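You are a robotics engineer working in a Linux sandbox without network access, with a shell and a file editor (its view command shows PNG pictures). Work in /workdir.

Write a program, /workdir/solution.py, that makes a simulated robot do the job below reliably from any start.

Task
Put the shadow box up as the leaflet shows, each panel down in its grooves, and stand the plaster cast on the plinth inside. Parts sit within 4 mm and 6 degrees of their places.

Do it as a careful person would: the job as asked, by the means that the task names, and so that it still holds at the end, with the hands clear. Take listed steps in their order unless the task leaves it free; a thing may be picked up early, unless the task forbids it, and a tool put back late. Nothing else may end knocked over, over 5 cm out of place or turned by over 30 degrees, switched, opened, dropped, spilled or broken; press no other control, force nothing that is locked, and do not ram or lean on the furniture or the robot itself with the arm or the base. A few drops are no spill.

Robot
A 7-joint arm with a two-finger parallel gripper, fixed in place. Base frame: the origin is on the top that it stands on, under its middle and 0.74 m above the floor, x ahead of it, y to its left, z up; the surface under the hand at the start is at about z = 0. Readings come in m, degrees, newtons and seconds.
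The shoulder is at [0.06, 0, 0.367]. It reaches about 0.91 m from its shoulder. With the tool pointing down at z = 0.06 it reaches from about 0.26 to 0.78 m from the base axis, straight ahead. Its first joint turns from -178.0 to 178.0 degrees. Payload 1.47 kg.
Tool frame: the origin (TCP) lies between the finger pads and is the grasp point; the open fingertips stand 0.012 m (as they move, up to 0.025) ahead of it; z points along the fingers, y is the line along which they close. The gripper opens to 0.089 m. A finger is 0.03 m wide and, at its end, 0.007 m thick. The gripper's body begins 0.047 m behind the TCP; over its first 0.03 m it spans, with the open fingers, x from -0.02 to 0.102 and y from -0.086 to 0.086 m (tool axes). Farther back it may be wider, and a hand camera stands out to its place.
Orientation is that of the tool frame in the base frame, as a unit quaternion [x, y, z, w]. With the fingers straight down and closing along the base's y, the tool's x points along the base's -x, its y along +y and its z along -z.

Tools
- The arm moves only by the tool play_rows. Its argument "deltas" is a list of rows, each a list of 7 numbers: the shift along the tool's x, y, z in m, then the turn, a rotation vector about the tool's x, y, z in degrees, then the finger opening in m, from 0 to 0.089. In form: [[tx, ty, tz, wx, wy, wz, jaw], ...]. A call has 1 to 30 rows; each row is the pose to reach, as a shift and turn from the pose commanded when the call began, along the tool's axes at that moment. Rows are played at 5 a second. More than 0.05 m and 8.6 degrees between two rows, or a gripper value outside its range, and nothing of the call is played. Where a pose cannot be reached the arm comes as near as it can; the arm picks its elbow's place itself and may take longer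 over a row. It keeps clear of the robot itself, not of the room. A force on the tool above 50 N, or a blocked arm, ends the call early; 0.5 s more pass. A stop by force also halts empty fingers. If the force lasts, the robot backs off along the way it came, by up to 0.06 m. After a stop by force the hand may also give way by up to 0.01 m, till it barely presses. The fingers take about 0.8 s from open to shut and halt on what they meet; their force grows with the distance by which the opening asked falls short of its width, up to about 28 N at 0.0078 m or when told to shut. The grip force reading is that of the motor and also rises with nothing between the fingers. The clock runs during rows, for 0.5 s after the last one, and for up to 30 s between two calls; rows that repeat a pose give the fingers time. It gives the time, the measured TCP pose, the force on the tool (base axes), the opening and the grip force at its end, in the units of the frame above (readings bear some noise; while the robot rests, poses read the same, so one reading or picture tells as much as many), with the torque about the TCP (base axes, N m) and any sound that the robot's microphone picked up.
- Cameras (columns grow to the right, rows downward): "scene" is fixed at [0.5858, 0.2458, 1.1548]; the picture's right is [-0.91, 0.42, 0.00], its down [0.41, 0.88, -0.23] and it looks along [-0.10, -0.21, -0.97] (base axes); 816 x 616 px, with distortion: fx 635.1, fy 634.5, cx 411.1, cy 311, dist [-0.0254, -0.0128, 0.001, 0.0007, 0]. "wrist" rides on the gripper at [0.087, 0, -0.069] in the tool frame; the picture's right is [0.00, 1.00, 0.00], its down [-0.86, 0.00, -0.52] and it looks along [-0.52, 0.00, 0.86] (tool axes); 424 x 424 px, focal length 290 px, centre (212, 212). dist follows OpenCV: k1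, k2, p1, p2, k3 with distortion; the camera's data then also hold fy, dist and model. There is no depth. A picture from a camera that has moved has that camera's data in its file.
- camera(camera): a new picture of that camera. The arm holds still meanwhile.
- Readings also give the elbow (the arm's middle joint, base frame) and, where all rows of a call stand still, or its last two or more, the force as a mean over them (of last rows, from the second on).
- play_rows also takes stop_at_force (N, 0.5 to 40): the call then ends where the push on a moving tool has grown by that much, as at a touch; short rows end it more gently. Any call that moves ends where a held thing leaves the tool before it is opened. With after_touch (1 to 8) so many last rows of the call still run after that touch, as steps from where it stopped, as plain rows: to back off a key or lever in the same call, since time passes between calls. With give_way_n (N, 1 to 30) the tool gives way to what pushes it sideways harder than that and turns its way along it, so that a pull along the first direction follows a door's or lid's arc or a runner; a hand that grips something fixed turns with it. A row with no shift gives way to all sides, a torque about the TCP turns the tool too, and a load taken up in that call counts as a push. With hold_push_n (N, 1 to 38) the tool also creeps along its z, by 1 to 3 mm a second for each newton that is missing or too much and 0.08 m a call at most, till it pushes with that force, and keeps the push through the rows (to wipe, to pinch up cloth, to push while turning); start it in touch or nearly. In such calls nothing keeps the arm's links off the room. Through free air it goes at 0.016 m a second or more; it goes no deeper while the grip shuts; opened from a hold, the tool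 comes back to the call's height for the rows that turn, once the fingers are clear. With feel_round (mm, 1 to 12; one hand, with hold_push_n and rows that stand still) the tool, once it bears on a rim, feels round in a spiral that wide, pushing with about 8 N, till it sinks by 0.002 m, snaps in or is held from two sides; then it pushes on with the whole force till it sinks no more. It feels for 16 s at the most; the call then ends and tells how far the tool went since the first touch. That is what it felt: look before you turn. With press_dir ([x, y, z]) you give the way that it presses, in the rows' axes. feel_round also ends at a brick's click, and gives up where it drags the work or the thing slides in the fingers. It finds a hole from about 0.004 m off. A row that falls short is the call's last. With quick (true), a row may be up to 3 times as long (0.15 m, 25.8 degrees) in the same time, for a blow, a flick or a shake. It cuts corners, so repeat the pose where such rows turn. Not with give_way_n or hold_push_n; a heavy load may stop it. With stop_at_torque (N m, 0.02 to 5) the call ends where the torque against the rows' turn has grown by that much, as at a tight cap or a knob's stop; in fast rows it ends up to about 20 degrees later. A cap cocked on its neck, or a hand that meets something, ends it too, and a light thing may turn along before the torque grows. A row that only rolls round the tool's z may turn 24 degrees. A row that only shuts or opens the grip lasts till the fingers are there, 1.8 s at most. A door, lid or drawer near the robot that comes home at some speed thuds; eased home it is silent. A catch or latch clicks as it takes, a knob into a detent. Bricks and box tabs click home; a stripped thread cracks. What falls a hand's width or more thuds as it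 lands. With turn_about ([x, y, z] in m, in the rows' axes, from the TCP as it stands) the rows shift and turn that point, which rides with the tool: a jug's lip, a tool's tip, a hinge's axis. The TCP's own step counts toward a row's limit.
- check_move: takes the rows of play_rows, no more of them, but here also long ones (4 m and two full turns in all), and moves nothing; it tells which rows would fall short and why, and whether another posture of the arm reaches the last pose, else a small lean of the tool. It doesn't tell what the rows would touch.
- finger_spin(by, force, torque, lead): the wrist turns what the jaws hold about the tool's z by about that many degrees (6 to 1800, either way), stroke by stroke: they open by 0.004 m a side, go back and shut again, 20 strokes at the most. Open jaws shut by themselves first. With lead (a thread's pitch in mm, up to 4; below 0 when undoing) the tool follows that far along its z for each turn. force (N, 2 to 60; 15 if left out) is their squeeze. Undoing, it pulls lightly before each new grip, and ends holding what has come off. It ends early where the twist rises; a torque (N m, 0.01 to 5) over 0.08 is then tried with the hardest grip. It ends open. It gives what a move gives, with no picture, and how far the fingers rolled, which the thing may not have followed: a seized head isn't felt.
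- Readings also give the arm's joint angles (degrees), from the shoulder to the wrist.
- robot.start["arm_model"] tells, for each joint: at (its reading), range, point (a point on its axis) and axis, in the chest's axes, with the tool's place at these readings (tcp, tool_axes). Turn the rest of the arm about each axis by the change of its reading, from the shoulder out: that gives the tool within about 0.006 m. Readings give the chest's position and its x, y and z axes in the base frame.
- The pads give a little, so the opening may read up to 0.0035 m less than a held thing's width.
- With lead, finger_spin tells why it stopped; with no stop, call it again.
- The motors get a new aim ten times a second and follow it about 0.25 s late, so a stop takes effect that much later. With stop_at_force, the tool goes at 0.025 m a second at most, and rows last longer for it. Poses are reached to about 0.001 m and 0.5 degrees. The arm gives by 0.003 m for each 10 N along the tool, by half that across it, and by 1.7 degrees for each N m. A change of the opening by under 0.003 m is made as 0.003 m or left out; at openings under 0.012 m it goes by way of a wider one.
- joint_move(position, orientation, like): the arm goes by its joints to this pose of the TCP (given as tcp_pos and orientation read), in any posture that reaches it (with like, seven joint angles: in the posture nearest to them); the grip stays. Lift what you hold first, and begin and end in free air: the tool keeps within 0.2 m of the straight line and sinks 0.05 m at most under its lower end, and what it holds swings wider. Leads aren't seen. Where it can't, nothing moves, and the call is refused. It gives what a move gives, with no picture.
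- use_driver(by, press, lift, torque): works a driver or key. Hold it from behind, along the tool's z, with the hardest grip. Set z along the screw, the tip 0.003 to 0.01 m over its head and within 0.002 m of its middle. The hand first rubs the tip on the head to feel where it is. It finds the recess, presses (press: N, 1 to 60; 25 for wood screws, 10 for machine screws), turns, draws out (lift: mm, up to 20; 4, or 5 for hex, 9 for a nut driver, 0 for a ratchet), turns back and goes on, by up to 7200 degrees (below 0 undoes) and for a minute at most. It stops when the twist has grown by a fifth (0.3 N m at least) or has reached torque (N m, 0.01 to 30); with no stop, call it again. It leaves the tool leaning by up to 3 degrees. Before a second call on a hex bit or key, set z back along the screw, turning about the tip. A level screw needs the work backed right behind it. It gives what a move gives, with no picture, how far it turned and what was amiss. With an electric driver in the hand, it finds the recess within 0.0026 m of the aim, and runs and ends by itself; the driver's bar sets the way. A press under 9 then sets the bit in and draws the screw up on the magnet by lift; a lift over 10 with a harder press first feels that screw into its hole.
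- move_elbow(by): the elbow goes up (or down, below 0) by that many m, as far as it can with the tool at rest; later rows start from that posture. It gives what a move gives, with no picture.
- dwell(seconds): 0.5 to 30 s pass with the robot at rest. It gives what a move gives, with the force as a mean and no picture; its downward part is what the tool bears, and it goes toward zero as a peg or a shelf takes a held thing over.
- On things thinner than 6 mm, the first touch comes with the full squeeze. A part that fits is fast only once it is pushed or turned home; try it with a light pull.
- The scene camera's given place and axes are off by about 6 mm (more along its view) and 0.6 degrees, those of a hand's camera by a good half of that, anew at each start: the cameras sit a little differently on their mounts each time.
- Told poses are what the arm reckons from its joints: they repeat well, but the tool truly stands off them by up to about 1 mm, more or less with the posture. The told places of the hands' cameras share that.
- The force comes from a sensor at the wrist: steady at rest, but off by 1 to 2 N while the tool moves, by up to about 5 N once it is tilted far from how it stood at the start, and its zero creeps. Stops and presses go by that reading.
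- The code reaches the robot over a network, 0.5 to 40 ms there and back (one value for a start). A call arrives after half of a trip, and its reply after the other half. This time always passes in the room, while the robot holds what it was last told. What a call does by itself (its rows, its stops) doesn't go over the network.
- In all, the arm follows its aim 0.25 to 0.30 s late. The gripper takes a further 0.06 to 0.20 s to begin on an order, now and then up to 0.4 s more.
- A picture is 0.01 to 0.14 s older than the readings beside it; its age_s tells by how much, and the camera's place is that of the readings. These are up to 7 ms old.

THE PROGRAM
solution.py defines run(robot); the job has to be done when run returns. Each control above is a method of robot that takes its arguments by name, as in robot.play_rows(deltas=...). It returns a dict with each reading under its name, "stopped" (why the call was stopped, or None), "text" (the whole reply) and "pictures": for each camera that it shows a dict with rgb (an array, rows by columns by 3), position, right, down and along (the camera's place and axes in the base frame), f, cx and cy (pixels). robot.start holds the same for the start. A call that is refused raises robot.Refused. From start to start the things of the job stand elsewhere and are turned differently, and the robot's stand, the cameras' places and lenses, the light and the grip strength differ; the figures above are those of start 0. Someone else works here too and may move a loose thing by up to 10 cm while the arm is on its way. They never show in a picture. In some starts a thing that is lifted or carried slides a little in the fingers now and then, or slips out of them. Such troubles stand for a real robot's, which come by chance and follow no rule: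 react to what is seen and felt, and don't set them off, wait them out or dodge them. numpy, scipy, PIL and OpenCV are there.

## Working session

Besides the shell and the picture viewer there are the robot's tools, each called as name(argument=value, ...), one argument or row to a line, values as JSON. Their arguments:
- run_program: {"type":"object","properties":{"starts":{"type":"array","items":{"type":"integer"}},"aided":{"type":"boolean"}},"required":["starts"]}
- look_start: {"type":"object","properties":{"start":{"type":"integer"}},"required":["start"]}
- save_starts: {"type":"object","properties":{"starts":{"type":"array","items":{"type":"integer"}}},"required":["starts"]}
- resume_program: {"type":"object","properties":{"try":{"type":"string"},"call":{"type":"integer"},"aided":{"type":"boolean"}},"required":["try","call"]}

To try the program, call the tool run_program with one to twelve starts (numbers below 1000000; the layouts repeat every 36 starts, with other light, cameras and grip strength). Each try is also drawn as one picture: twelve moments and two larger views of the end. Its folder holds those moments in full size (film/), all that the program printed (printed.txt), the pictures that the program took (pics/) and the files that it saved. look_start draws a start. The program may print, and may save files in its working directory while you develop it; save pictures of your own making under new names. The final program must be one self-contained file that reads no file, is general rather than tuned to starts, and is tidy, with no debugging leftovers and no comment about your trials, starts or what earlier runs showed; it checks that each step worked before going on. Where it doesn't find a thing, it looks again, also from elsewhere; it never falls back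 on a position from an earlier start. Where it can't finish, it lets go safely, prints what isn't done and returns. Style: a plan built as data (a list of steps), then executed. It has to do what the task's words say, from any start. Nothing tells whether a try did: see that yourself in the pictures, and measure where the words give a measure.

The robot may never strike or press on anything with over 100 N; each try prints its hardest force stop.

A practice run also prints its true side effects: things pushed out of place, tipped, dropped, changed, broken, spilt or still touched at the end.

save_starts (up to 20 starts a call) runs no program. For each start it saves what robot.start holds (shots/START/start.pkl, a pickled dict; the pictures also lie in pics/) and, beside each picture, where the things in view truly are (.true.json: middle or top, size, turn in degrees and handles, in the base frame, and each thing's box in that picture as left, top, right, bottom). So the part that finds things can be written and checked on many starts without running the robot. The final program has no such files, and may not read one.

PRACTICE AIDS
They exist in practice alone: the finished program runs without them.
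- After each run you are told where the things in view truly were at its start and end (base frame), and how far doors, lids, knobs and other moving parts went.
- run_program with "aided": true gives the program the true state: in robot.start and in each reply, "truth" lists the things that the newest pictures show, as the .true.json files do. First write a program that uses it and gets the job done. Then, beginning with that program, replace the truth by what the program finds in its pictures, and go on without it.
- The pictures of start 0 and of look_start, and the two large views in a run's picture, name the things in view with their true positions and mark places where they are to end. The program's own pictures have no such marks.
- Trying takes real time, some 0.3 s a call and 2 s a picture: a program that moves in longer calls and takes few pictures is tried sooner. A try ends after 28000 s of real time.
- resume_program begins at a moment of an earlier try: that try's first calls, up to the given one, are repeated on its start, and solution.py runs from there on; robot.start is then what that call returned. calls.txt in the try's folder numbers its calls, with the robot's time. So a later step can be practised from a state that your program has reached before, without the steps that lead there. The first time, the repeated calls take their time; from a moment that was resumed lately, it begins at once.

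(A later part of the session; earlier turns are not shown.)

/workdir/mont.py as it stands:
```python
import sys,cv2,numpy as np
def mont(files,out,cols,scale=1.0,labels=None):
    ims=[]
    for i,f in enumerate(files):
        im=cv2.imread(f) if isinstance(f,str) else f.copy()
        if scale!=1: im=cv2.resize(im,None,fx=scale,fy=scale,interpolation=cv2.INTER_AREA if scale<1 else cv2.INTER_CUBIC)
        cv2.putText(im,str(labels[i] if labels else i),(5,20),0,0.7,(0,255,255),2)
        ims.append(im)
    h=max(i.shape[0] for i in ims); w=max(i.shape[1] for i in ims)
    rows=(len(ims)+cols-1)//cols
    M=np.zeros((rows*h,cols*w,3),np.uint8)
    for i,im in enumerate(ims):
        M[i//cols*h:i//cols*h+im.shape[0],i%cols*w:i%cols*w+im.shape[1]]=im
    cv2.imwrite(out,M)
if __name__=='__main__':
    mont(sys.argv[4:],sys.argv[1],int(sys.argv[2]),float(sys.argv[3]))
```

```bash
cd /workdir; cat src/25_kit.py src/30_views.py
```

```text
# ---------------------------------------------------------------- the kit

SOCKET_X, SOCKET_Y = 110, 72
FLOOR_TOP = 18 * MM
POST_LENGTH, TENON, PIN = 150, 14, 20
PANEL_HEIGHT = 149
PIVOT_Y = -12


def floor_shape():
    """Origin in the middle of the top face; the front is towards -y."""
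    shape = Shape().prism(rectangle(256, 180), -18, 0).ring(0, PIVOT_Y, 9, 2.9)
    for x, y in rectangle(2 * SOCKET_X, 2 * SOCKET_Y):
        shape.loop(rectangle(15, 15, x, y), 0)
    return shape


def post_shape(corner):
    """Origin at the foot of the pin; one groove faces -y and a corner post's second one +x."""
    w, g, d = 11.9, 2.75, 6
    outline = [(w, w), (-w, w), (-w, -w), (-g, -w), (-g, -d), (g, -d), (g, -w), (w, -w)]
    if corner:
        outline += [(w, -g), (d, -g), (d, g), (w, g)]
    shape = Shape().prism(outline, -POST_LENGTH, 0).ring(0, 0, PIN, 1.9)
    return shape.box((-2.5, 2.5), (-2.5, 2.5), (0, PIN - 0.5)).prism(rectangle(14, 14), -POST_LENGTH - TENON, -POST_LENGTH)


def panel_shape(length):
    """Origin in the middle of the top edge."""
    return Shape().prism(rectangle(length, 4), -PANEL_HEIGHT, 0)


def plate_shape(length, width, thickness, hole_x, hole_y):
    """Origin in the middle of the top face."""
    shape = Shape().prism(rectangle(length, width), -thickness, 0)
    return shape.ring(hole_x, hole_y, 0, 3.6).ring(-hole_x, hole_y, 0, 3.6)


def plinth_shape():
    """Origin in the middle of the top."""
    return Shape().turned([(-22, 29), (0, 29)]).ring(0, 0, 0, 29).ring(0, 0, -22, 29).ring(0, 0, 0, 16.6)


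def cast_shape():
    """Origin in the middle of the mouth."""
    profile = [(0, 15.3), (8, 15.3), (15, 7), (20, 13.5), (24, 17), (30, 19.7), (42, 22.2), (48, 22.2), (55, 21.4),
               (68, 12), (75, 9.4), (89, 14.9), (91, 14.9)]
    shape = Shape().turned([(z - 91, radius) for z, radius in profile])
    return shape.ring(0, 0, 0, 14.9).ring(0, 0, 0, 10.8).ring(0, 0, -83, 15.3).ring(0, 0, -91, 15.3)


class Kind:
    """A sort of thing: how it looks, how it may stand or lie, how it is held and how it goes into its place.

    colour gives the ranges of redness, blueness and lightness against the room's grey.
    rests are the ways in which it is laid out and falls those in which it may land, each as
    (height of its lowest point in mm, range of yaws, turn about its x, turn about its y).
    twins are the turns about its z that leave its outline the same, and turns those that leave it wholly the same.
    grips are (pose of the tool on the part, width between the pads, cost).
    entry is how far it travels from first meeting its seat till it is home; gap is the fingers' room beside it."""

    def __init__(self, name, shape, colour=(), rests=(), falls=(), twins=(0,), turns=(0,), grips=(), entry=0, gap=8):
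        self.name, self.shape, self.colour = name, shape, np.array(colour)
        self.grips, self.entry, self.gap = grips, entry * MM, gap * MM
        self.twins, self.turns = ([turn("z", degrees) for degrees in spins] for spins in (twins, turns))
        self.skin, self.creases = shape.skin(), shape.creases()
        outline = self.creases[0].astype(float)
        self.middle = (outline.min(0) + outline.max(0)) / 2
        self.core = self.middle + 0.6 * (outline[np.linspace(0, len(outline) - 1, 12).astype(int)] - self.middle)
        self.rests, self.falls = ([self._lying(*way) for way in ways] for ways in (rests, falls))

    def _lying(self, base, yaws, about_x=0, about_y=0):
        frame = turn("x", about_x) @ turn("y", about_y) @ pose(-self.middle)
        return shift(z=base * MM - apply(frame, self.skin)[:, 2].min()) @ frame, yaws


def grips(width, depth, yaws, leans=(0,), asides=(0,), backs=(0,), cost=0.0):
    """Grips with the TCP depth mm under the part's origin, aside mm towards the camera and back mm less deep."""
    return [(turn("z", yaw) @ hand_pose((aside * MM, 0, -depth * MM), 0, lean) @ shift(z=-back * MM), width * MM,
             cost + abs(lean) / 30 + (lean < 0) * 0.5 + back / 4 + abs(aside - asides[0]) / 25)
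            for yaw in yaws for lean in leans for aside in asides for back in backs]


ROUND, SQUARE, ENDS = range(0, 360, 15), range(0, 360, 90), (0, 180)
LEANS = range(18, 80, 12)
LIGHT_WOOD = (0.12, 0.4), (-0.45, -0.15), (-0.8, 0.5)
DARK_WOOD = (0.1, 0.5), (-0.35, -0.03), (-1.9, -0.5)
WHITE = (-0.06, 0.2), (-0.08, 0.06), (-1.1, 1.0)


def post_kind(name, corner, colour):
    return Kind(name, post_shape(corner), colour, [(6, 90)],
                [(3, 180, 90), (18, 180, 90)] + [(4, 360, lean) for lean in LEANS], twins=SQUARE, entry=TENON,
                grips=grips(24, 15, SQUARE, (0, 12, 22, 30)) + grips(24, 30, SQUARE, (45, -45), backs=(20, 24, 28)))


def panel_kind(name, length, colour, aside=0):
    falls = [(4, 180, 90), (18, 180, 90), (24, 180)] + [(4, 360, lean, side) for lean in LEANS for side in (0, 90)]
    return Kind(name, panel_shape(length), colour, [(8, 180)], falls, turns=ENDS, entry=POST_LENGTH, gap=12,
                grips=grips(4, 20, ENDS, asides=(aside, aside + 25, aside - 25)))


def plate_falls():
    return [(2, 180), (18, 180), (176, 180), (4, 180, 90)] + [(6, 360, 0, lean) for lean in LEANS]


STAND = Kind("robot's stand", Shape().box((-145, 142), (-125, 215), (0, 75)).box((-60, 60), (-60, 60), (0, 400)))
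RACK = Kind("rack", Shape().box((-118, 118), (-16, 16), (6, 21)))
HOLDER = Kind("holder", Shape().box((-8, 8), (-13, 13), (6, 28)))
LEAFLET = Kind("leaflet", Shape().prism(rectangle(420, 2), -297, 0), ((-0.08, 0.05), (-0.08, 0.06), (0.05, 1.0)),
               [(5, 360, 30)])
FLOOR = Kind("stage floor", floor_shape(), ((-0.05, 0.03), (0.035, 0.14), (-0.7, 0.05)), [(0, 180)], twins=ENDS)
CORNER_POST = post_kind("corner post", True, DARK_WOOD)
END_POST = post_kind("end post", False, LIGHT_WOOD)
PLINTH = Kind("plinth", plinth_shape(), ((0.08, 0.45), (-0.3, 0.0), (-1.5, -0.15)), [(4, 1)], [(22, 1), (4, 180, 90)],
              turns=ROUND, entry=9, grips=grips(58, -2, ROUND, backs=(0, 2, 4, 6)))
CAST = Kind("cast", cast_shape(), WHITE, [(5, 1), (2, 360, 90)], [(18, 1), (36, 1), (18, 360, 90)], turns=ROUND, entry=6,
            grips=grips(45.5, 38, ROUND) + grips(30, 3, ROUND, cost=2)
            + grips(45, 45, ENDS, (40, 50, 60, -30, -40, -50), backs=(0, 5, 10, 14)))
BACK_PANEL = panel_kind("back panel", 206, ((-0.14, 0.06), (-0.14, 0.1), (-3.0, -0.95)), aside=35)
RED_PANEL = panel_kind("red panel", 130, ((0.4, 1.5), (-0.25, 0.25), (-3.0, 0.0)))
WHITE_PANEL = panel_kind("white panel", 130, WHITE)
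RAIL = Kind("tie rail", plate_shape(168, 24, 10, SOCKET_Y, 0), ((0.12, 0.35), (-0.4, -0.15), (-0.4, 0.6)),
            [(4, 180)], plate_falls(), turns=ENDS, entry=PIN, gap=6,
            grips=grips(24, -17, ENDS, asides=(0, 15, -15, 30, -30), backs=(0, 2, 4.5)))
ROOF = Kind("roof shade", plate_shape(244, 56, 6, SOCKET_X, 16), ((-0.05, 0.03), (0.02, 0.1), (-1.2, -0.35)),
            [(14, 180)], plate_falls(), twins=ENDS, entry=PIN - 10,
            grips=grips(56, -11, ENDS, asides=(25, 0), backs=(0, 3, 6, 8)))
PANELS = RED_PANEL, BACK_PANEL, WHITE_PANEL
POSTS = END_POST, CORNER_POST
KIT = [*PANELS, END_POST, END_POST, CORNER_POST, CORNER_POST, ROOF, RAIL, RAIL, PLINTH, CAST]


class Step:
    """One part to be fitted; its place is given in the floor's frame, in mm and degrees."""

    def __init__(self, name, kind, x, y, z, yaw):
        self.name, self.kind, self.place = name, kind, upright(np.array([x, y, z]) * MM, yaw)


PLAN = [
    Step("back left post", CORNER_POST, -SOCKET_X, SOCKET_Y, POST_LENGTH, 0),
    Step("back right post", CORNER_POST, SOCKET_X, SOCKET_Y, POST_LENGTH, -90),
    Step("front left post", END_POST, -SOCKET_X, -SOCKET_Y, POST_LENGTH, 180),
    Step("front right post", END_POST, SOCKET_X, -SOCKET_Y, POST_LENGTH, 180),
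    Step("plinth", PLINTH, 0, PIVOT_Y, 22, 0),
    Step("plaster cast", CAST, 0, PIVOT_Y, 22 - 6 + 91, 0),
    Step("back panel", BACK_PANEL, 0, SOCKET_Y, PANEL_HEIGHT, 0),
    Step("red panel", RED_PANEL, -SOCKET_X, 0, PANEL_HEIGHT, 90),
    Step("white panel", WHITE_PANEL, SOCKET_X, 0, PANEL_HEIGHT, 90),
    Step("left tie rail", RAIL, -SOCKET_X, 0, POST_LENGTH + 10, 90),
    Step("right tie rail", RAIL, SOCKET_X, 0, POST_LENGTH + 10, 90),
    Step("roof shade", ROOF, 0, SOCKET_Y - 16, POST_LENGTH + 16, 0),
]


# ---------------------------------------------------------------- pictures and edge fitting

MOUNT = pose((0.0866, 0, -0.0694), [[0, -0.85599, -0.51699], [1, 0, 0], [0, -0.51699, 0.85599]])
GAMMA = 2.2


class View:
    """A picture of the wrist camera. mount_error is shared by all views and found by calibration."""

    def __init__(self, picture, opening, mount_error):
        axes = Rotation.from_matrix(np.c_[picture["right"], picture["down"], picture["along"]]).as_matrix()
        self.told = pose(picture["position"], axes)
        self.tool = self.told @ inv(MOUNT)
        self.mount_error = mount_error
        self.opening = opening
        self.focal = picture["f"]
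        self.centre = np.array([picture["cx"], picture["cy"]]) - 0.5
        self.image = cv2.GaussianBlur(np.asarray(picture["rgb"], np.float32), (0, 0), 0.6)
        self.light = cv2.GaussianBlur((np.asarray(picture["rgb"], np.float32) / 255) ** GAMMA, (0, 0), 0.6)
        self.size = np.array(self.image.shape[1::-1])
        self.hand = hand_shape(opening)

    @property
    def camera(self):
        return self.told @ self.mount_error

    def project(self, points):
        local = apply(inv(self.camera), points)
        return self.focal * local[..., :2] / np.maximum(local[..., 2:], 1e-4) + self.centre

    def in_frame(self, pixels, margin=3):
        return ((pixels > margin) & (pixels < self.size - 1 - margin)).all(-1)

    def hidden(self, points, solids, grow):
        eye = self.camera[:3, 3]
        hidden = np.zeros(len(points), bool)
        for shape, frame in solids:
            back = inv(frame)
            hidden |= shape.hides(apply(back, eye), apply(back, points), grow)
        return hidden


def sample(image, pixels, outside=0):
    pixels = pixels.astype(np.float32)
    return cv2.remap(image, pixels[..., 0], pixels[..., 1], cv2.INTER_LINEAR, borderValue=(outside,) * 4)


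class Edges:
    """The edges of a shape that one view should show, and the picture's own edges across each of them."""

    STEP = 0.5

    def __init__(self, view, shape, frame, others, reach):
        self.view = view
        eye = apply(inv(frame), view.camera[:3, 3])
        local, tangents, ids = shape.edges(eye)
        points = apply(frame, local)
        pixels = view.project(points)
        along = view.project(points + 0.1 * MM * tangents @ frame[:3, :3].T) - pixels
        keep = view.in_frame(pixels) & ~shape.hides(eye, local)
        keep &= np.linalg.norm(along, axis=1) > 0.01
        keep[keep] = self._lone(pixels[keep], unit(along[keep]), ids[keep])
        keep[keep] = ~view.hidden(points[keep], others, 1.0 * MM)
        keep[keep] = ~view.hidden(points[keep], [(finger_shape(view.opening), view.tool)], 0.0)
        self.points, self.pixels = points[keep], pixels[keep]
        along = unit(along[keep])
        self.normals = along[:, ::-1] * [1, -1]
        self.offsets = np.arange(-reach, reach + self.STEP / 2, self.STEP)
        if not keep.any():
            self.weights, self.strength, self.peaks = np.zeros(0), *np.zeros((2, 0, len(self.offsets)))
            return
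        crowd = cKDTree(self.pixels).query_ball_point(self.pixels, 2.0, return_length=True)
        self.weights = 1.0 / crowd
        across = self.pixels[:, None] + self.offsets[:, None] * self.normals[:, None]
        light = np.mean([sample(view.light, np.clip(across + k * along[:, None], 0, view.size - 1)) for k in (-1, 0, 1)], 0)
        slope = np.linalg.norm(gaussian_filter1d(light, 1.2, axis=1, order=1, mode="nearest"), axis=2) / self.STEP
        left, right = np.roll(slope, 1, 1), np.roll(slope, -1, 1)
        is_peak = (slope > left) & (slope >= right)
        is_peak[:, [0, -1]] = False
        contrast = slope * 255 / GAMMA * (light.mean(2) + 1e-3) ** (1 / GAMMA - 1)
        self.strength = np.where(is_peak & (contrast > 1.2), contrast ** 2 / (contrast ** 2 + 3.0 ** 2), 0)
        self.peaks = self.offsets + self.STEP * (left - right) / (2 * np.minimum(left - 2 * slope + right, -1e-9))

    @staticmethod
    def _lone(pixels, along, ids):
        """Edges that run close beside another blur into it and can't be measured."""
        lone = np.ones(len(pixels), bool)
        if len(pixels):
            i, j = cKDTree(pixels).query_pairs(4.5, output_type="ndarray").T
            gap = abs(((pixels[i] - pixels[j]) * along[i][:, ::-1] * [1, -1]).sum(1))
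            close = (ids[i] != ids[j]) & (abs((along[i] * along[j]).sum(1)) > 0.9) & (gap > 0.7) & (gap < 2.8)
            lone[i[close]] = lone[j[close]] = False
        return lone

    def linearise(self, move, axes):
        """Where the edges lie across their lines after a move, and how that changes with the pose and the mount."""
        camera = self.view.camera
        points = apply(move, self.points)
        seen = apply(inv(camera), points)
        offset = ((self.view.project(points) - self.pixels) * self.normals).sum(1)
        slope = np.c_[self.normals, -(self.normals * seen[:, :2]).sum(1) / seen[:, 2]] * self.view.focal / seen[:, 2:]
        in_axes = slope @ camera[:3, :3].T @ axes[:3, :3]
        return offset, np.c_[in_axes, np.cross(apply(inv(axes), points), in_axes), -slope, -np.cross(seen, slope)]

    def match(self, offset, width):
        """The picture's edge nearest to each of the shape's, and how much it counts."""
        merit = self.strength * np.exp(-0.5 * np.minimum((self.peaks - offset[:, None]) / width, 9) ** 2)
        rows, best = np.arange(len(merit)), merit.argmax(1)
        return np.where(merit[rows, best] > 0, self.peaks[rows, best], offset), merit[rows, best]

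    def merit_table(self, width):
        kernel = np.exp(-0.5 * ((self.offsets[:, None] - self.offsets) / width) ** 2).astype(np.float32)
        table = (self.strength.astype(np.float32)[:, :, None] * kernel).max(1)
        table[:, [0, -1]] = 0
        return table * self.weights[:, None]


def finger_shape(opening):
    """What the fingers hide from the wrist camera, with a margin on all but the pads' faces."""
    half, tip = opening / MM / 2, fingertip(opening) / MM
    fingers = Shape()
    for side in (1, -1):
        fingers.box((-18, 18), (side * (half - 1), side * (half + 10)), (tip - 45, tip + 2))
        fingers.box((-18, 18), (side * half, side * (half + 16)), (tip - 60, tip - 7))
        fingers.box((-18, 18), (side * half, side * (half + 30)), (tip - 70, tip - 40))
    return fingers


class Fit:
    """The outcome of a fit: the move that it asks, the first solid's new pose, and how much edge was sought and met."""

    def __init__(self, move, frame, sought, met):
        self.move, self.pose = twist(untwist(move)), twist(untwist(move @ frame))
        self.sought, self.share, self.score = sought, met / max(sought, 1e-9), met - 0.4 * sought


def find_edges(views, solids, move, others, reach):
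    moved = [(shape, move @ frame) for shape, frame in solids]
    return [Edges(view, *solid, [*others, *moved[:i], *moved[i + 1:]], reach)
            for view in views for i, solid in enumerate(moved)]


def search(views, solids, leeway, others, axes):
    """The move within leeway with which most of the solids' edges meet edges of the pictures."""
    still = np.eye(4)
    slopes = np.concatenate([edges.linearise(still, axes)[1][:, :6] for edges in find_edges(views, solids, still, others, 1)])
    if len(slopes) < 8:
        return still
    reach = float(np.clip(np.round(2.5 * np.percentile(np.linalg.norm(slopes * leeway, axis=1), 80)), 4, 40))
    found = find_edges(views, solids, still, others, reach)
    stride = slice(None, None, max(1, len(slopes) // 350))
    slopes = slopes[stride].astype(np.float32)
    random = np.random.default_rng(0)
    steps = random.normal(size=(5000, 6)) * leeway
    steps[0] = 0
    for width in np.geomspace(max(reach / 8, 1.0), 0.8, 5):
        table = np.concatenate([edges.merit_table(width) for edges in found])[stride]
        columns = np.rint((steps.astype(np.float32) @ slopes.T + reach) / Edges.STEP).astype(np.int32)
        merit = table[np.arange(len(table)), np.clip(columns, 0, table.shape[1] - 1)].sum(1)
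        merit -= 0.005 * merit.max() * ((steps / leeway) ** 2).sum(1)
        best = steps[np.argsort(-merit)[:40]]
        jitter = np.linalg.inv(slopes.T @ slopes / len(slopes) * (2.5 / width) ** 2 + np.diag(9 / leeway ** 2))
        steps = np.r_[best, np.repeat(best, 40, 0) + random.normal(size=(1600, 6)) @ np.linalg.cholesky(jitter).T]
    return axes @ twist(best[0]) @ inv(axes)


def fit(views, solids, leeway, others=(), axes=None, mount_leeway=None, widths=(1.5, 0.9, 0.6), wide=True):
    """Moves solids, (shape, pose) pairs, as one onto the edges in the views.

    leeway is given along axes (else the first solid's own); others are solids that may hide them."""
    axes = solids[0][1] if axes is None else axes
    move = search(views, solids, leeway, others, axes) if wide else np.eye(4)
    priors = leeway if mount_leeway is None else np.r_[leeway, mount_leeway]
    sought = met = 0.0
    for width in widths:
        found, since = find_edges(views, solids, move, others, max(4.0, round(3 * width))), inv(move)
        weights = np.concatenate([edges.weights for edges in found])
        if len(weights) < 8:
            break
        found = [edges for edges in found if len(edges.weights)]
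        for _ in range(4):
            offsets, slopes = zip(*(edges.linearise(move @ since, axes) for edges in found))
            peaks, merits = zip(*(edges.match(offset, width) for edges, offset in zip(found, offsets)))
            misses, merit = np.concatenate(peaks) - np.concatenate(offsets), np.concatenate(merits)
            slopes = np.concatenate(slopes)[:, :len(priors)]
            weighted = slopes * (weights * merit / 0.7 ** 2)[:, None]
            so_far = np.r_[untwist(inv(axes) @ move @ axes), untwist(views[0].mount_error)][:len(priors)]
            step = np.linalg.solve(weighted.T @ slopes + np.diag(priors ** -2.0), weighted.T @ misses - so_far / priors ** 2)
            move = axes @ twist(step) @ inv(axes) @ move
            if mount_leeway is not None:
                views[0].mount_error[:] = views[0].mount_error @ twist(step[6:])
        sought, met = weights.sum(), (weights * merit).sum()
    return Fit(move, solids[0][1], sought, met)
```

```bash
cd /workdir; cat src/35_finder.py src/40_arm.py
```

```text
# ---------------------------------------------------------------- finding things

DIRECTIONS = 16


def tint(image):
    """Redness, blueness and lightness of each pixel."""
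    red, green, blue = np.log(cv2.GaussianBlur(image, (0, 0), 0.7) + 6).transpose(2, 0, 1)
    return np.dstack([red - green, blue - green, (red + green + blue) / 3])


class Scan:
    """A view made ready for searching: its colours, its edges by direction and the depth of what is known."""

    def __init__(self, view, grey):
        self.view, self.tint = view, tint(view.image) - grey
        smooth = cv2.GaussianBlur(view.image, (0, 0), 0.7)
        slopes = np.stack([cv2.Sobel(smooth, cv2.CV_32F, *order, scale=1 / 8) for order in ((1, 0), (0, 1))])
        across, down = np.take_along_axis(slopes, (slopes ** 2).sum(0).argmax(2)[None, ..., None], 3)[..., 0]
        steep, angle = (across ** 2 + down ** 2) ** 2, np.arctan2(down, across)
        self.contrast = [steep / (steep + 3.5 ** 4) * np.cos(angle - np.float32(2 * np.pi * k / DIRECTIONS)) ** 8
                         for k in range(DIRECTIONS // 2)]
        columns, rows = np.meshgrid(*(np.arange(1, size, 3) for size in view.size))
        self.rays = np.dstack([(np.dstack([columns, rows]) - view.centre) / view.focal, np.ones(rows.shape)])
        self.depth = np.full(rows.shape, np.inf, np.float32)
        self.cover(finger_shape(view.opening), view.tool, 2 * MM)
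        self.cover(view.hand, view.tool, 0.0)

    def cover(self, shape, frame, grow=1.5 * MM):
        camera = inv(frame) @ self.view.camera
        depth = shape.entry(camera[:3, 3], self.rays.reshape(-1, 3) @ camera[:3, :3].T, grow)
        self.depth = np.minimum(self.depth, np.where(depth > 0, depth, np.inf).reshape(self.depth.shape))

    def prepare(self, kind):
        """Marks the edges that have the kind's colour on their inner side."""
        low, high = kind.colour.T.astype(np.float32)
        beyond = np.maximum(low - self.tint, self.tint - high) / np.float32([0.04, 0.04, 0.2])
        self.colour = np.clip(1 - beyond.max(2), 0, 1)
        self.outlines = []
        for k in range(DIRECTIONS):
            way = np.array([np.cos(2 * np.pi * k / DIRECTIONS), np.sin(2 * np.pi * k / DIRECTIONS)])
            inner = [cv2.warpAffine(self.colour, np.c_[np.eye(2), way * reach], tuple(self.view.size)) for reach in (1, 3)]
            self.outlines.append(self.contrast[k % (DIRECTIONS // 2)] * np.maximum(*inner))

    def widen(self, metres, distance):
        """Lets edges count from about this far off."""
        radius = int(np.clip(round(metres * self.view.focal / distance), 1, 10))
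        disc = cv2.getStructuringElement(cv2.MORPH_ELLIPSE, (2 * radius + 1,) * 2)
        self.maps = np.array([cv2.GaussianBlur(cv2.dilate(outline, disc), (0, 0), radius / 2) for outline in self.outlines])

    def pixels(self, points):
        """Row and column of points given in the camera's frame, and whether nothing known hides them."""
        pixels = self.view.focal * points[:, :2] / np.maximum(points[:, 2:], 0.01) + (self.view.centre + 0.5).astype(np.float32)
        columns, rows = np.clip(pixels, 0, self.view.size - 2).astype(np.int32).T
        inside = (columns > 0) & (rows > 0) & (columns < self.view.size[0] - 2) & (rows < self.view.size[1] - 2)
        return rows, columns, inside & (points[:, 2] < self.depth[rows // 3, columns // 3])

    def coloured(self, points):
        """1 where points have the colour looked for, -1 where they haven't, 0 where they are hidden."""
        rows, columns, seen = self.pixels(apply(inv(self.view.camera), points))
        return seen * (2 * cv2.dilate(self.colour, np.ones((5, 5)))[rows, columns] - 1)

    def merit(self, kind, frames):
        """For each pose, the share of the kind's outline that is seen, less a part of that which is missing."""
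        middles, runs, firsts, seconds = kind.creases
        seen = (inv(self.view.camera) @ frames).astype(np.float32)
        axes, places = seen[:, :3, :3], seen[:, :3, 3]
        eyes = -np.einsum("nji,nj->ni", axes, places)
        facing = eyes @ firsts.T > (middles * firsts).sum(1)
        which, piece = np.nonzero(facing != (eyes @ seconds.T > (middles * seconds).sum(1)))
        points, runs = ((axes.reshape(-1, 3) @ local.T).reshape(len(axes), 3, -1)[which, :, piece] for local in (middles, runs))
        points += places[which]
        outward = np.cross(points, runs)[:, :2] * np.where(facing[which, piece], 1, -1).astype(np.float32)[:, None]
        lengths = np.hypot(*outward.T) / np.maximum(points[:, 2], 0.01) ** 2
        direction = np.rint(np.arctan2(outward[:, 1], outward[:, 0]) * (DIRECTIONS / 2 / np.pi)).astype(np.int32) % DIRECTIONS
        rows, columns, visible = self.pixels(points)
        gains = lengths * visible * (self.maps[direction, rows, columns] - 0.25)
        return np.bincount(which, gains, len(frames)) / (np.bincount(which, lengths, len(frames)) + 1e-9)


class Finder:
    """Searches a set of views for things, taking account of what the known ones hide."""

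    def __init__(self, views, grey, solids):
        self.views, self.scans, self.solids = views, [Scan(view, grey) for view in views], []
        self.random = np.random.default_rng(0)
        for solid in solids:
            self.add(solid)

    def add(self, solid):
        self.solids.append(solid)
        for scan in self.scans:
            scan.cover(*solid)

    def merits(self, kind, frames, blur):
        total = np.zeros(len(frames))
        middles = frames[:, :3] @ np.r_[kind.middle, 1]
        for scan in self.scans:
            near = np.nonzero(scan.view.in_frame(scan.view.project(middles), -60))[0]
            if len(near):
                scan.widen(blur, np.median(np.linalg.norm(middles[near] - scan.view.camera[:3, 3], axis=1)))
                for chunk in np.array_split(near, len(near) // 8000 + 1):
                    total[chunk] += np.maximum(scan.merit(kind, frames[chunk]), -0.1)
        return total

    def guesses(self, kind, rests, spots):
        """Poses at the spots where the thing's middle would have its colour."""
        found = []
        for lying, yaws in rests:
            places = np.c_[spots, np.full(len(spots), apply(lying, kind.middle)[2])]
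            votes = np.array([scan.coloured(places) for scan in self.scans])
            places = spots[np.maximum(votes, 0).sum(0) + 0.4 * np.minimum(votes, 0).sum(0) > 0.3]
            for yaw in range(0, yaws, 9):
                frames = np.repeat([turn("z", yaw) @ lying], len(places), 0)
                frames[:, :2, 3] += places
                found.append(frames)
        return np.concatenate(found)

    def jitter(self, kind, frames, count, leeway):
        steps = self.random.normal(size=(len(frames) * count, 6)) * leeway
        steps[::count] = 0
        frames = np.repeat(frames, count, 0)
        middles = frames[:, :3] @ np.r_[kind.middle, 1]
        frames[:, :3, :3] = Rotation.from_rotvec(steps[:, 3:]).as_matrix() @ frames[:, :3, :3]
        frames[:, :3, 3] = middles + steps[:, :3] - frames[:, :3, :3] @ kind.middle
        return frames

    def free(self, kind, frames):
        """Which poses keep the thing out of the table and out of the known things."""
        points = (frames[:, None, :3] @ np.c_[kind.core, np.ones(len(kind.core))][..., None])[..., 0]
        inside = points[..., 2] < -2 * MM
        for shape, frame in self.solids:
            inside |= shape.distance(apply(inv(frame), points.reshape(-1, 3))).reshape(inside.shape) < 1.5 * MM
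        return inside.mean(1) < 0.2

    def locate(self, kind, rests, spots, slack=0.6):
        """The likeliest pose of a thing of this kind, and its merit; slack widens the heights and tilts tried."""
        for scan in self.scans:
            scan.prepare(kind)
        frames = self.guesses(kind, rests, spots)
        leeway = spread((4, 4, 1.5 * slack), (1.5 * slack, 1.5 * slack, 4))
        for blur, keep, count, scale in ((7, 800, 16, 1), (4, 100, 60, 0.7), (2.5, 30, 100, 0.4), (1.5, 12, 100, 0.2), (1.5, 4, 1, 0)):
            merits = self.merits(kind, frames, blur * MM)
            best = np.argsort(-merits)[:3000]
            best = best[self.free(kind, frames[best])]
            if not len(best):
                return None, 0.0
            cells = np.rint(frames[best, :2] @ np.r_[kind.middle, 1] / 0.02).astype(int) @ [1000, 1]
            best = best[np.tril(cells[:, None] == cells, -1).sum(1) < keep // 4][:keep]
            frames = self.jitter(kind, frames[best], count, leeway * scale)
        return frames[0], merits[best[0]]


def spots_near(centre, radius):
    """A grid of places on the table, within the arm's reach."""
    ticks = np.arange(-radius, radius, 0.01)
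    spots = np.stack(np.meshgrid(ticks, ticks), -1).reshape(-1, 2)
    spots = spots[np.hypot(*spots.T) < radius] + centre[:2]
    return spots[np.hypot(*spots.T) < 0.92]
# ---------------------------------------------------------------- the arm

class Trouble(Exception):
    """A step didn't work out."""


class Kinematics:
    """Picks postures with the elbow up and the joints clear of their limits."""

    def __init__(self, start):
        model = start["arm_model"]
        chest = pose(start["chest position"], np.transpose(start["chest axes"]))
        self.at = np.radians(model["at"])
        self.limits = np.radians(model["range"]) + np.radians([7, -7])
        self.points = apply(chest, model["point"])
        self.axes = unit(np.array(model["axis"]) @ chest[:3, :3].T)
        self.tool = chest @ pose(model["tcp"], Rotation.from_matrix(np.transpose(model["tool_axes"])).as_matrix())

    def forward(self, joints):
        """The tool's pose and its change with each joint."""
        rotation, offset, points, axes = np.eye(3), np.zeros(3), np.empty((7, 3)), np.empty((7, 3))
        for i, angle in enumerate(joints - self.at):
            points[i], axes[i] = rotation @ self.points[i] + offset, rotation @ self.axes[i]
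            rotation = rotation @ cv2.Rodrigues(self.axes[i] * angle)[0]
            offset = points[i] - rotation @ self.points[i]
        frame = pose(offset, rotation) @ self.tool
        return frame, np.hstack([np.cross(axes, frame[:3, 3] - points), axes]).T

    def descend(self, target, joints):
        scale = np.array([1, 1, 1, 0.3, 0.3, 0.3])
        low, high = self.limits.T
        for _ in range(30):
            frame, slopes = self.forward(joints)
            miss = scale * np.append(target[:3, 3] - frame[:3, 3], cv2.Rodrigues(target[:3, :3] @ frame[:3, :3].T)[0])
            if miss @ miss < (0.3 * MM) ** 2:
                return joints
            slopes = slopes * scale[:, None]
            for _ in range(2):
                step = slopes.T @ np.linalg.solve(slopes @ slopes.T + 3e-4 * np.eye(6), miss)
                slopes[:, (step < 0) & (joints <= low) | (step > 0) & (joints >= high)] = 0
            joints = np.clip(joints + step * min(1, 0.5 / (abs(step).max() + 1e-9)), low, high)
        return None

    @staticmethod
    def strain(joints):
        """Grows with a swung elbow, a stretched or folded arm and a wrist near its limits."""
        j = np.degrees(joints)
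        return (abs(j[2]) / 60 + abs(j[4]) / 120 + max(0, 48 - j[3]) / 12 + max(0, j[3] - 160) / 5
                + max(0, abs(j[6]) - 150) / 20 + max(0, -20 - j[5]) / 20)

    def posture(self, target):
        """Joint angles for this pose of the tool, or None."""
        wrist = target[:3, 3] - 0.25 * target[:3, 2] - self.points[0]
        azimuth = heading(wrist)
        roll = wrap(azimuth - heading(target[:3, 1]) - 90)
        found = []
        for swing in (0, 35, -35) if np.linalg.norm(wrist[:2]) > 0.3 else (0, 45, -45, 90, -90, 120, -120):
            last = np.clip(roll, -160, 160) if swing == 0 or abs(roll) < 120 else 150 * np.sign(swing)
            joints = self.descend(target, np.radians([azimuth - swing, 10, swing, 115, 0, 55, last]))
            if joints is not None:
                found.append(joints)
                if self.strain(joints) < 1 + abs(swing) / 60:
                    break
        return min(found, key=self.strain, default=None)

    def effort(self, target):
        joints = self.posture(target)
        return np.inf if joints is None else self.strain(joints)


class Arm:
    """Moves the robot and keeps its latest readings."""

    def __init__(self, robot):
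        self.robot = robot
        self.state = robot.start
        self.kinematics = Kinematics(robot.start)
        self.jaw = min(robot.start["opening"], 0.089)
        self.mount_error = np.eye(4)
        self.bias = np.zeros(3)
        self.aim = self.tool

    @property
    def tool(self):
        """The tool's pose, reckoned like the places of the camera."""
        return pose(self.state["tcp_pos"] + self.bias, Rotation.from_quat(self.state["orientation"]).as_matrix())

    @property
    def opening(self):
        return self.state["opening"]

    def look(self):
        view = View(self.robot.camera(camera="wrist")["pictures"]["wrist"], self.opening, self.mount_error)
        change = view.tool[:3, 3] - self.tool[:3, 3]
        self.bias, self.aim = self.bias + change, pose(change) @ self.aim
        return view

    def rest(self, seconds=0.5):
        """Waits, and gives the mean force meanwhile."""
        self.state = self.robot.dwell(seconds=seconds)
        return np.array(self.state.get("mean force", self.state["force"]))

    def swing(self, target):
        """Goes to a pose by the joints, through free air."""
        joints = self.kinematics.posture(target)
        if joints is None:
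            raise Trouble("a pose is out of reach")
        try:
            self.state = self.robot.joint_move(position=(target[:3, 3] - self.bias).tolist(),
                                               orientation=Rotation.from_matrix(target[:3, :3]).as_quat().tolist(),
                                               like=np.degrees(joints).tolist())
        except self.robot.Refused as refusal:
            raise Trouble(f"a move was refused ({refusal})") from None
        self.aim = self.tool if self.state["stopped"] else target
        return self.state["stopped"]

    def play(self, steps, **options):
        """Plays rows and keeps track of the pose that is commanded after them."""
        self.state = self.robot.play_rows(deltas=[[*map(float, step[:3]), *np.degrees(step[3:]).tolist(), float(self.jaw)]
                                                  for step in steps], **options)
        stopped, last = self.state["stopped"], steps[-1]
        if not stopped:
            self.aim = twist(untwist(self.aim @ twist(last)))
        elif "on the row's line" in stopped:
            self.aim = self.aim @ twist(last * (apply(inv(self.aim), self.tool[:3, 3]) @ last[:3]) / (last[:3] @ last[:3]))
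        else:
            self.aim = self.tool
        return stopped

    def glide(self, target, speed=0.15, **options):
        """Goes straight to a pose; gives the reason if it was stopped."""
        step = untwist(inv(self.aim) @ target)
        rows = int(max(np.linalg.norm(step[:3]) / min(speed / 5, 0.045), np.linalg.norm(step[3:]) / (7 * DEG))) + 1
        if rows > 30:
            return self.glide(self.aim @ twist(step / 2), speed, **options) or self.glide(target, speed, **options)
        return self.play(step * np.linspace(0, 1, rows + 1)[1:, None], **options)

    def line(self, target):
        """Poses along the straight way to a pose, with the hand rolling the way that its last joint allows."""
        start, joints = self.aim, self.kinematics.posture(target)
        if joints is None:
            raise Trouble("a pose is out of reach")
        allowed = heading(target[:3, 3]) - heading(start[:3, 3]) - np.degrees(joints[6]) + self.state["joint angles"][6]
        roll = allowed + wrap(heading(target[:3, 1]) - heading(start[:3, 1]) - allowed)
        tip = untwist(turn("z", -roll) @ target @ inv(start))[3:]
        way = target[:3, 3] - start[:3, 3]
        count = int(max(np.linalg.norm(way) / 0.025, np.hypot(roll, np.linalg.norm(tip) / DEG) / 7)) + 1
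        return [upright(start[:3, 3] + s * way, s * roll) @ twist(np.r_[0, 0, 0, s * tip]) @ pose(axes=start[:3, :3])
                for s in np.linspace(0, 1, count + 1)]

    def follow(self, poses):
        """Goes through a row of poses; gives the reason if it was stopped."""
        rows, last = [], self.aim
        for target in poses:
            step = untwist(inv(last) @ target)
            count = int(max(np.linalg.norm(step[:3]) / 0.035, np.linalg.norm(step[3:]) / (7.5 * DEG))) + 1
            rows += [last @ twist(step * s) for s in np.linspace(0, 1, count + 1)[1:]]
            last = target
        for first in range(0, len(rows), 23):
            stopped = self.play([untwist(inv(self.aim) @ row) for row in rows[first:first + 23]])
            if stopped:
                return stopped
        return None

    def set_jaw(self, opening):
        self.jaw = float(np.clip(opening, 0, 0.089))
        self.play(np.zeros((2, 6)))
```

```bash
cd /workdir; cat src/50_bench.py; cat devhead.py dev.py
```

```text
# ---------------------------------------------------------------- what stands where

class Thing:
    """Something on the table. Its pose is None while it is missing; step is the step that it has fulfilled."""

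    def __init__(self, kind, frame=None):
        self.kind, self.pose, self.step = kind, frame, None

    @property
    def solid(self):
        return self.kind.shape, self.pose

    @property
    def middle(self):
        return apply(self.pose, self.kind.middle)


def near(kind, frame, place, metres, degrees):
    """Whether a part at this pose sits at that place, in any of the turns that leave it the same."""
    if np.linalg.norm(apply(frame, kind.middle) - apply(place, kind.middle)) > metres:
        return False
    if len(kind.turns) == len(ROUND):
        return tilt(inv(place) @ frame) < degrees
    return any(np.linalg.norm(untwist(inv(place @ spin) @ frame)[3:]) < degrees * DEG for spin in kind.turns)


class Bench:
    """All that is known of the things on the table."""

    def __init__(self):
        self.floor, self.leaflet = Thing(FLOOR), Thing(LEAFLET)
        self.parts = [Thing(kind) for kind in KIT]
        self.fixtures = [Thing(STAND, np.eye(4))]
        self.grey = None

    def others(self, *but):
        things = [*self.fixtures, self.leaflet, self.floor, *self.parts]
        return [thing for thing in things if thing.pose is not None and thing not in but]

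    def solids(self, *but):
        return [thing.solid for thing in self.others(*but)]

    def obstacles(self, *but):
        return np.concatenate([apply(thing.pose, thing.kind.skin) for thing in self.others(*but)])

    def built(self):
        return [part for part in self.parts if part.step]

    def undone(self):
        return [step for step in PLAN if all(part.step is not step for part in self.parts)]

    def move_floor(self, frame):
        for part in self.built():
            part.pose = frame @ inv(self.floor.pose) @ part.pose
        self.floor.pose = frame

    def identify(self, thing, views, leeway):
        """Fits a thing to the views in each of the turns that look alike, and gives the best fit."""
        kind, ways = thing.kind, thing.kind.twins
        if kind in POSTS and tilt(thing.pose) > 40:
            ways = ways + [pose(2 * kind.middle) @ turn("x", 180) @ way for way in ways]
        axes = upright(thing.middle, heading(thing.pose[:3, 0]))
        return max((fit(views, [(kind.shape, thing.pose @ way)], leeway, self.solids(thing), axes) for way in ways),
                   key=lambda result: result.score)

    def find(self, finder, thing, spots, fallen=False):
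        """Searches for a missing thing and notes its pose if it shows."""
        kind = thing.kind
        ways = kind.rests + kind.falls if fallen else kind.rests
        frame, merit = finder.locate(kind, ways, spots, 2.0 if fallen else 0.6)
        trace("find", kind.name, float(merit), frame)
        if merit < 0.35:
            return
        thing.pose = frame
        if kind is LEAFLET:
            thing.pose = frame
        elif kind is FLOOR:
            thing.pose = upright((*frame[:2, 3], FLOOR_TOP), heading(frame[:3, 0]))
            thing.pose = self.identify(thing, finder.views, spread((5, 5, 0.1), (0.02, 0.02, 2))).pose
        else:
            result = self.identify(thing, finder.views, spread((3, 3, 3), (2, 2, 3)))
            trace("   fit", result, result.pose)
            thing.pose = result.pose if result.share > 0.35 else None
        if thing.pose is not None:
            finder.add(thing.solid)

    def add_fixtures(self, finder, kind):
        """Notes the holders of the panels, or the rack of the posts, once those have been found in them."""
        fixtures = []
        standing = [part for part in self.parts if part.pose is not None]
        if kind is WHITE_PANEL:
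            for panel in (part for part in standing if part.kind in PANELS):
                ground = upright(panel.middle * [1, 1, 0], heading(panel.pose[:3, 0]))
                fixtures += [Thing(HOLDER, ground @ shift(side * panel.kind.skin[:, 0].max())) for side in (-0.6, 0.6)]
        feet = np.array([part.middle * [1, 1, 0] for part in standing if part.kind in POSTS])
        if kind is CORNER_POST and len(feet) == 4:
            fixtures.append(Thing(RACK, upright(feet.mean(0), heading(np.linalg.svd(feet - feet.mean(0))[2][0]))))
        for fixture in fixtures:
            self.fixtures.append(fixture)
            finder.add(fixture.solid)

    def take_stock(self, views):
        """Finds the parts as they are laid out."""
        finder = Finder(views, self.grey, self.solids())
        self.find(finder, self.leaflet, spots_near(self.floor.middle, 0.65))
        for part in self.parts:
            self.find(finder, part, spots_near(self.floor.middle, 0.62))
            self.add_fixtures(finder, part.kind)

    def review(self, views, spots, held=None):
        """Checks all parts against new views and searches these spots for those that aren't where they were."""
        for thing in [self.floor, *self.parts]:
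            if thing.pose is not None and thing is not held:
                result = fit(views, [thing.solid], spread((1.5, 1.5, 1), (0.5, 0.5, 1)), self.solids(thing))
                trace("review", thing.kind.name, result, inv(thing.pose) @ result.pose)
                if result.sought > 40 and result.share < 0.4 and thing is not self.floor:
                    thing.pose = thing.step = None
        finder = Finder(views, self.grey, self.solids())
        for part in self.parts:
            if part.pose is None:
                self.find(finder, part, spots, fallen=True)
                self.judge(part)

    def judge(self, part):
        """Notes which step a part fulfils as it stands, if any."""
        part.step = None
        if part.pose is not None:
            part.step = next((step for step in self.undone() if step.kind is part.kind
                              and near(part.kind, part.pose, self.floor.pose @ step.place, 4 * MM, 6)), None)




import pickle
np.set_printoptions(precision=2,suppress=True,linewidth=200)
_U=spread((1,1,1),(1,1,1))
_N=[0]; _ARM=[None]
def trace(tag,*a):
    out=[]
    for x in a:
        if isinstance(x,Fit): out.append('share %.2f sup %d'%(x.share,x.sought))
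        elif isinstance(x,np.ndarray) and x.shape==(4,4): out.append(str(untwist(x)/_U).replace('  ',' ').replace('  ',' ').replace('  ',' '))
        elif isinstance(x,float): out.append('%.4f'%x)
        else: out.append(str(x).replace('\n','; ')[:330])
    print('  t%.0f v%d %s:'%(_ARM[0].state['time_s'] if _ARM[0] else 0,_N[0]-1,tag),*out)
_init=Arm.__init__
def _i(self,robot): _init(self,_Rob(robot)); _ARM[0]=self
Arm.__init__=_i
def _look(self):
    r=self.robot.camera(camera="wrist"); p=r["pictures"]["wrist"]
    v=View(p,self.opening,self.mount_error); ch=v.tool[:3,3]-self.tool[:3,3]; self.bias,self.aim=self.bias+ch,pose(ch)@self.aim
    q={k:w for k,w in p.items() if k!='rgb'}; q['png']=cv2.imencode('.png',np.asarray(p['rgb']))[1]
    J=_JOB[0]
    pickle.dump(dict(pic=q,opening=self.opening,me=self.mount_error.copy(),truth=r.get('truth'),t=self.state['time_s'],
        parts=[(a.kind.name,a.pose,a.step is not None,a is J.held) for a in J.bench.others()],grey=J.bench.grey,in_hand=J.in_hand),open('v%03d.pkl'%_N[0],'wb')); _N[0]+=1
    T=r.get('truth')
    if T and J.held:
        k=J.held.kind; P=v.tool@J.in_hand; c=apply(P,(k.skin.max(0)+k.skin.min(0))/2)
        t=min(T,key=lambda t:np.linalg.norm(c-t['centre'])); trace('TRUTH',t['name'],(apply(inv(v.tool),t['centre'])-apply(inv(v.tool),c))/MM,t['tilt'])
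    return v
Arm.look=_look
_LOG=[]
class _Rob:
    def __init__(s,r): s.r=r; s.start=r.start; s.Refused=r.Refused
    def __getattr__(s,n):
        def f(**k):
            x=getattr(s.r,n)(**k)
            if n!='camera':
                _LOG.append((n,k,{a:b for a,b in x.items() if a not in('pictures','truth')})); pickle.dump(_LOG[-1],open('log.pkl','ab'))
            return x
        return f

_JOB=[None]; _ji=Job.__init__
def _j(self,robot): _ji(self,robot); _JOB[0]=self
Job.__init__=_j
import glob,pickle,sys,os
exec(''.join(open(f).read() for f in sorted(glob.glob('/workdir/src/*.py'))))
from mont import mont
np.set_printoptions(precision=2,suppress=True,linewidth=160)
def load(f,me,o=0.089):
    return View(pickle.load(open(f,'rb'))['pictures']['wrist'],o,me)
def show(T): 
    return '(%.2f %.2f %.2f | yaw %.2f tilt %.2f)'%(*(T[:3,3]*1000),heading(T[:3,0]),tilt(T))
def overlay(view,items,scale=2,others=(),crop=None,gamma=0.7):
    im=(255*(np.clip(view.image,0,255)[...,::-1]/255.)**gamma).astype(np.uint8)
    im=cv2.resize(im,None,fx=scale,fy=scale,interpolation=cv2.INTER_CUBIC)
    for sh,T in items:
        e=Edges(view,sh,T,[o for o in others if o[1] is not T],4.0)
        if not len(e.points): continue
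        pk,m=e.match(np.zeros(len(e.points)),0.6)
        for p,mm in zip(e.pixels,m):
            cv2.circle(im,tuple(np.rint(((p+0.5)*scale-0.5)*8).astype(int)),6,(0,255,0) if mm>0.4 else (0,0,255),-1,cv2.LINE_AA,3)
    if crop is not None:
        x0,y0,x1,y1=[int(c*scale) for c in crop]; im=im[y0:y1,x0:x1]
    return im
def edge_report(views,shape,T,others=(),width=1.5):
    """mean miss per edge, in mm, along the outward directions of the shape frame"""
    out={}
    for v in views:
        e=Edges(v,shape,T,others,5.0)
        if not len(e.points): continue
        off,J=e.linearise(np.eye(4),T); pk,m=e.match(off,width)
        for i in range(len(m)):
            if m[i]>0.3: out.setdefault(e.ids[i],[]).append((J[i,:3],pk[i]-off[i],e.local[i]))
    return out
def fit_dims(make,x0,views,T,leeway,others=(),widths=(2.5,1.5,1,0.7,0.6),sig=3.0):
    """make(x)->shape ; Gauss-Newton on dims (mm) and pose"""
    x=np.array(x0,float)
    for w in widths:
      for it in range(3):
        rows=[];ys=[];ws=[]
        sh=make(x); alts=[make(x+0.002*np.eye(len(x))[k]) for k in range(len(x))]
        for v in views:
            e=Edges(v,sh,T,others,max(4,round(3*w)))
            if not len(e.points): continue
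            eye=apply(inv(T),v.camera[:3,3]); P=sh.edges(eye)[0]
            off,J=e.linearise(np.eye(4),T); pk,m=e.match(off,w)
            cols=[]
            for a in alts:
                Q=a.edges(eye)[0]; idx=cKDTree(Q).query(apply(inv(T),e.points))[1]; d=(Q[idx]-apply(inv(T),e.points))/0.002
                d[np.linalg.norm(d,axis=1)>0.003]=0
                cols.append((J[:,:3]*d).sum(1))
            rows.append(np.c_[J[:,:6],np.array(cols).T]); ys.append(pk-off); ws.append(m*e.weights/0.5)
        A=np.concatenate(rows);y=np.concatenate(ys);W=np.concatenate(ws)
        H=A.T@(A*W[:,None])+np.diag(np.r_[leeway,np.full(len(x),sig)]**-2.)
        s=np.linalg.solve(H,A.T@(W*y)); T=T@twist(s); x=x+s[6:]
    return x,T,np.sqrt(np.diag(np.linalg.inv(H)))[6:]
U=spread((1,1,1),(1,1,1))
def loadv(f,me=None):
    d=pickle.load(open(f,'rb')); return View(d['pictures']['wrist'],d['opening'],d['me'] if me is None else me)
def trace(*a): pass
KN={k.name:k for k in (FLOOR,CORNER_POST,END_POST,PLINTH,CAST,BACK_PANEL,RED_PANEL,WHITE_PANEL,RAIL,ROOF,STAND,RACK,HOLDER,LEAFLET)}
def V(run,n,me=None):
    run="%03d_*"%run if isinstance(run,int) else "%03d_start%d"%run
    f=glob.glob(f'/workdir/runs/{run}/v{n:03d}.pkl')[0]
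    d=pickle.load(open(f,'rb')); p=dict(d['pic']); p['rgb']=cv2.imdecode(p['png'],1)
    v=View(p,d['opening'],d['me'] if me is None else me); v.d=d
    v.parts=[(KN[n],(v.tool@d['in_hand'] if h else T),s,h) for n,T,s,h in d['parts']]
    return v
def dataset(run,s):
    me=pickle.load(open(f'/workdir/runs/{run:03d}_start{s}/me.pkl','rb'))
    return [V((run,s),n,me) for n in range(10)]
def true_parts(s):
    from tr import truth
    T=truth(s%36); out=[]
    back=[np.array(t['centre']) for t in T if t['name']=='back panel'][0]
    for t in T:
        c=np.array(t['centre'])
        k={'stage floor':FLOOR,'corner post':CORNER_POST,'end post':END_POST,'back panel':BACK_PANEL,'tie rail':RAIL,'roof shade':ROOF,'turning plinth':PLINTH,'plaster cast':CAST}.get(t['name'])
        if t['name']=='side panel': k=RED_PANEL if np.linalg.norm(c-back)<0.13 else WHITE_PANEL
        if k is None: continue
        top=k.skin[:,2].max()+(0.009 if k is FLOOR else 0)
        out.append((k,upright(c,t['yaw'])@shift(z=t['size'][2]/2-top),t['tilt']))
    return out
SETS=[37,39,40,41,44,48,50,53,56,59,62,69]

def LOG(run):
    f=open(glob.glob('/workdir/runs/%03d_start%d/log.pkl'%run)[0],'rb'); out=[]
    while True:
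        try: out.append(pickle.load(f))
        except EOFError: return out
```

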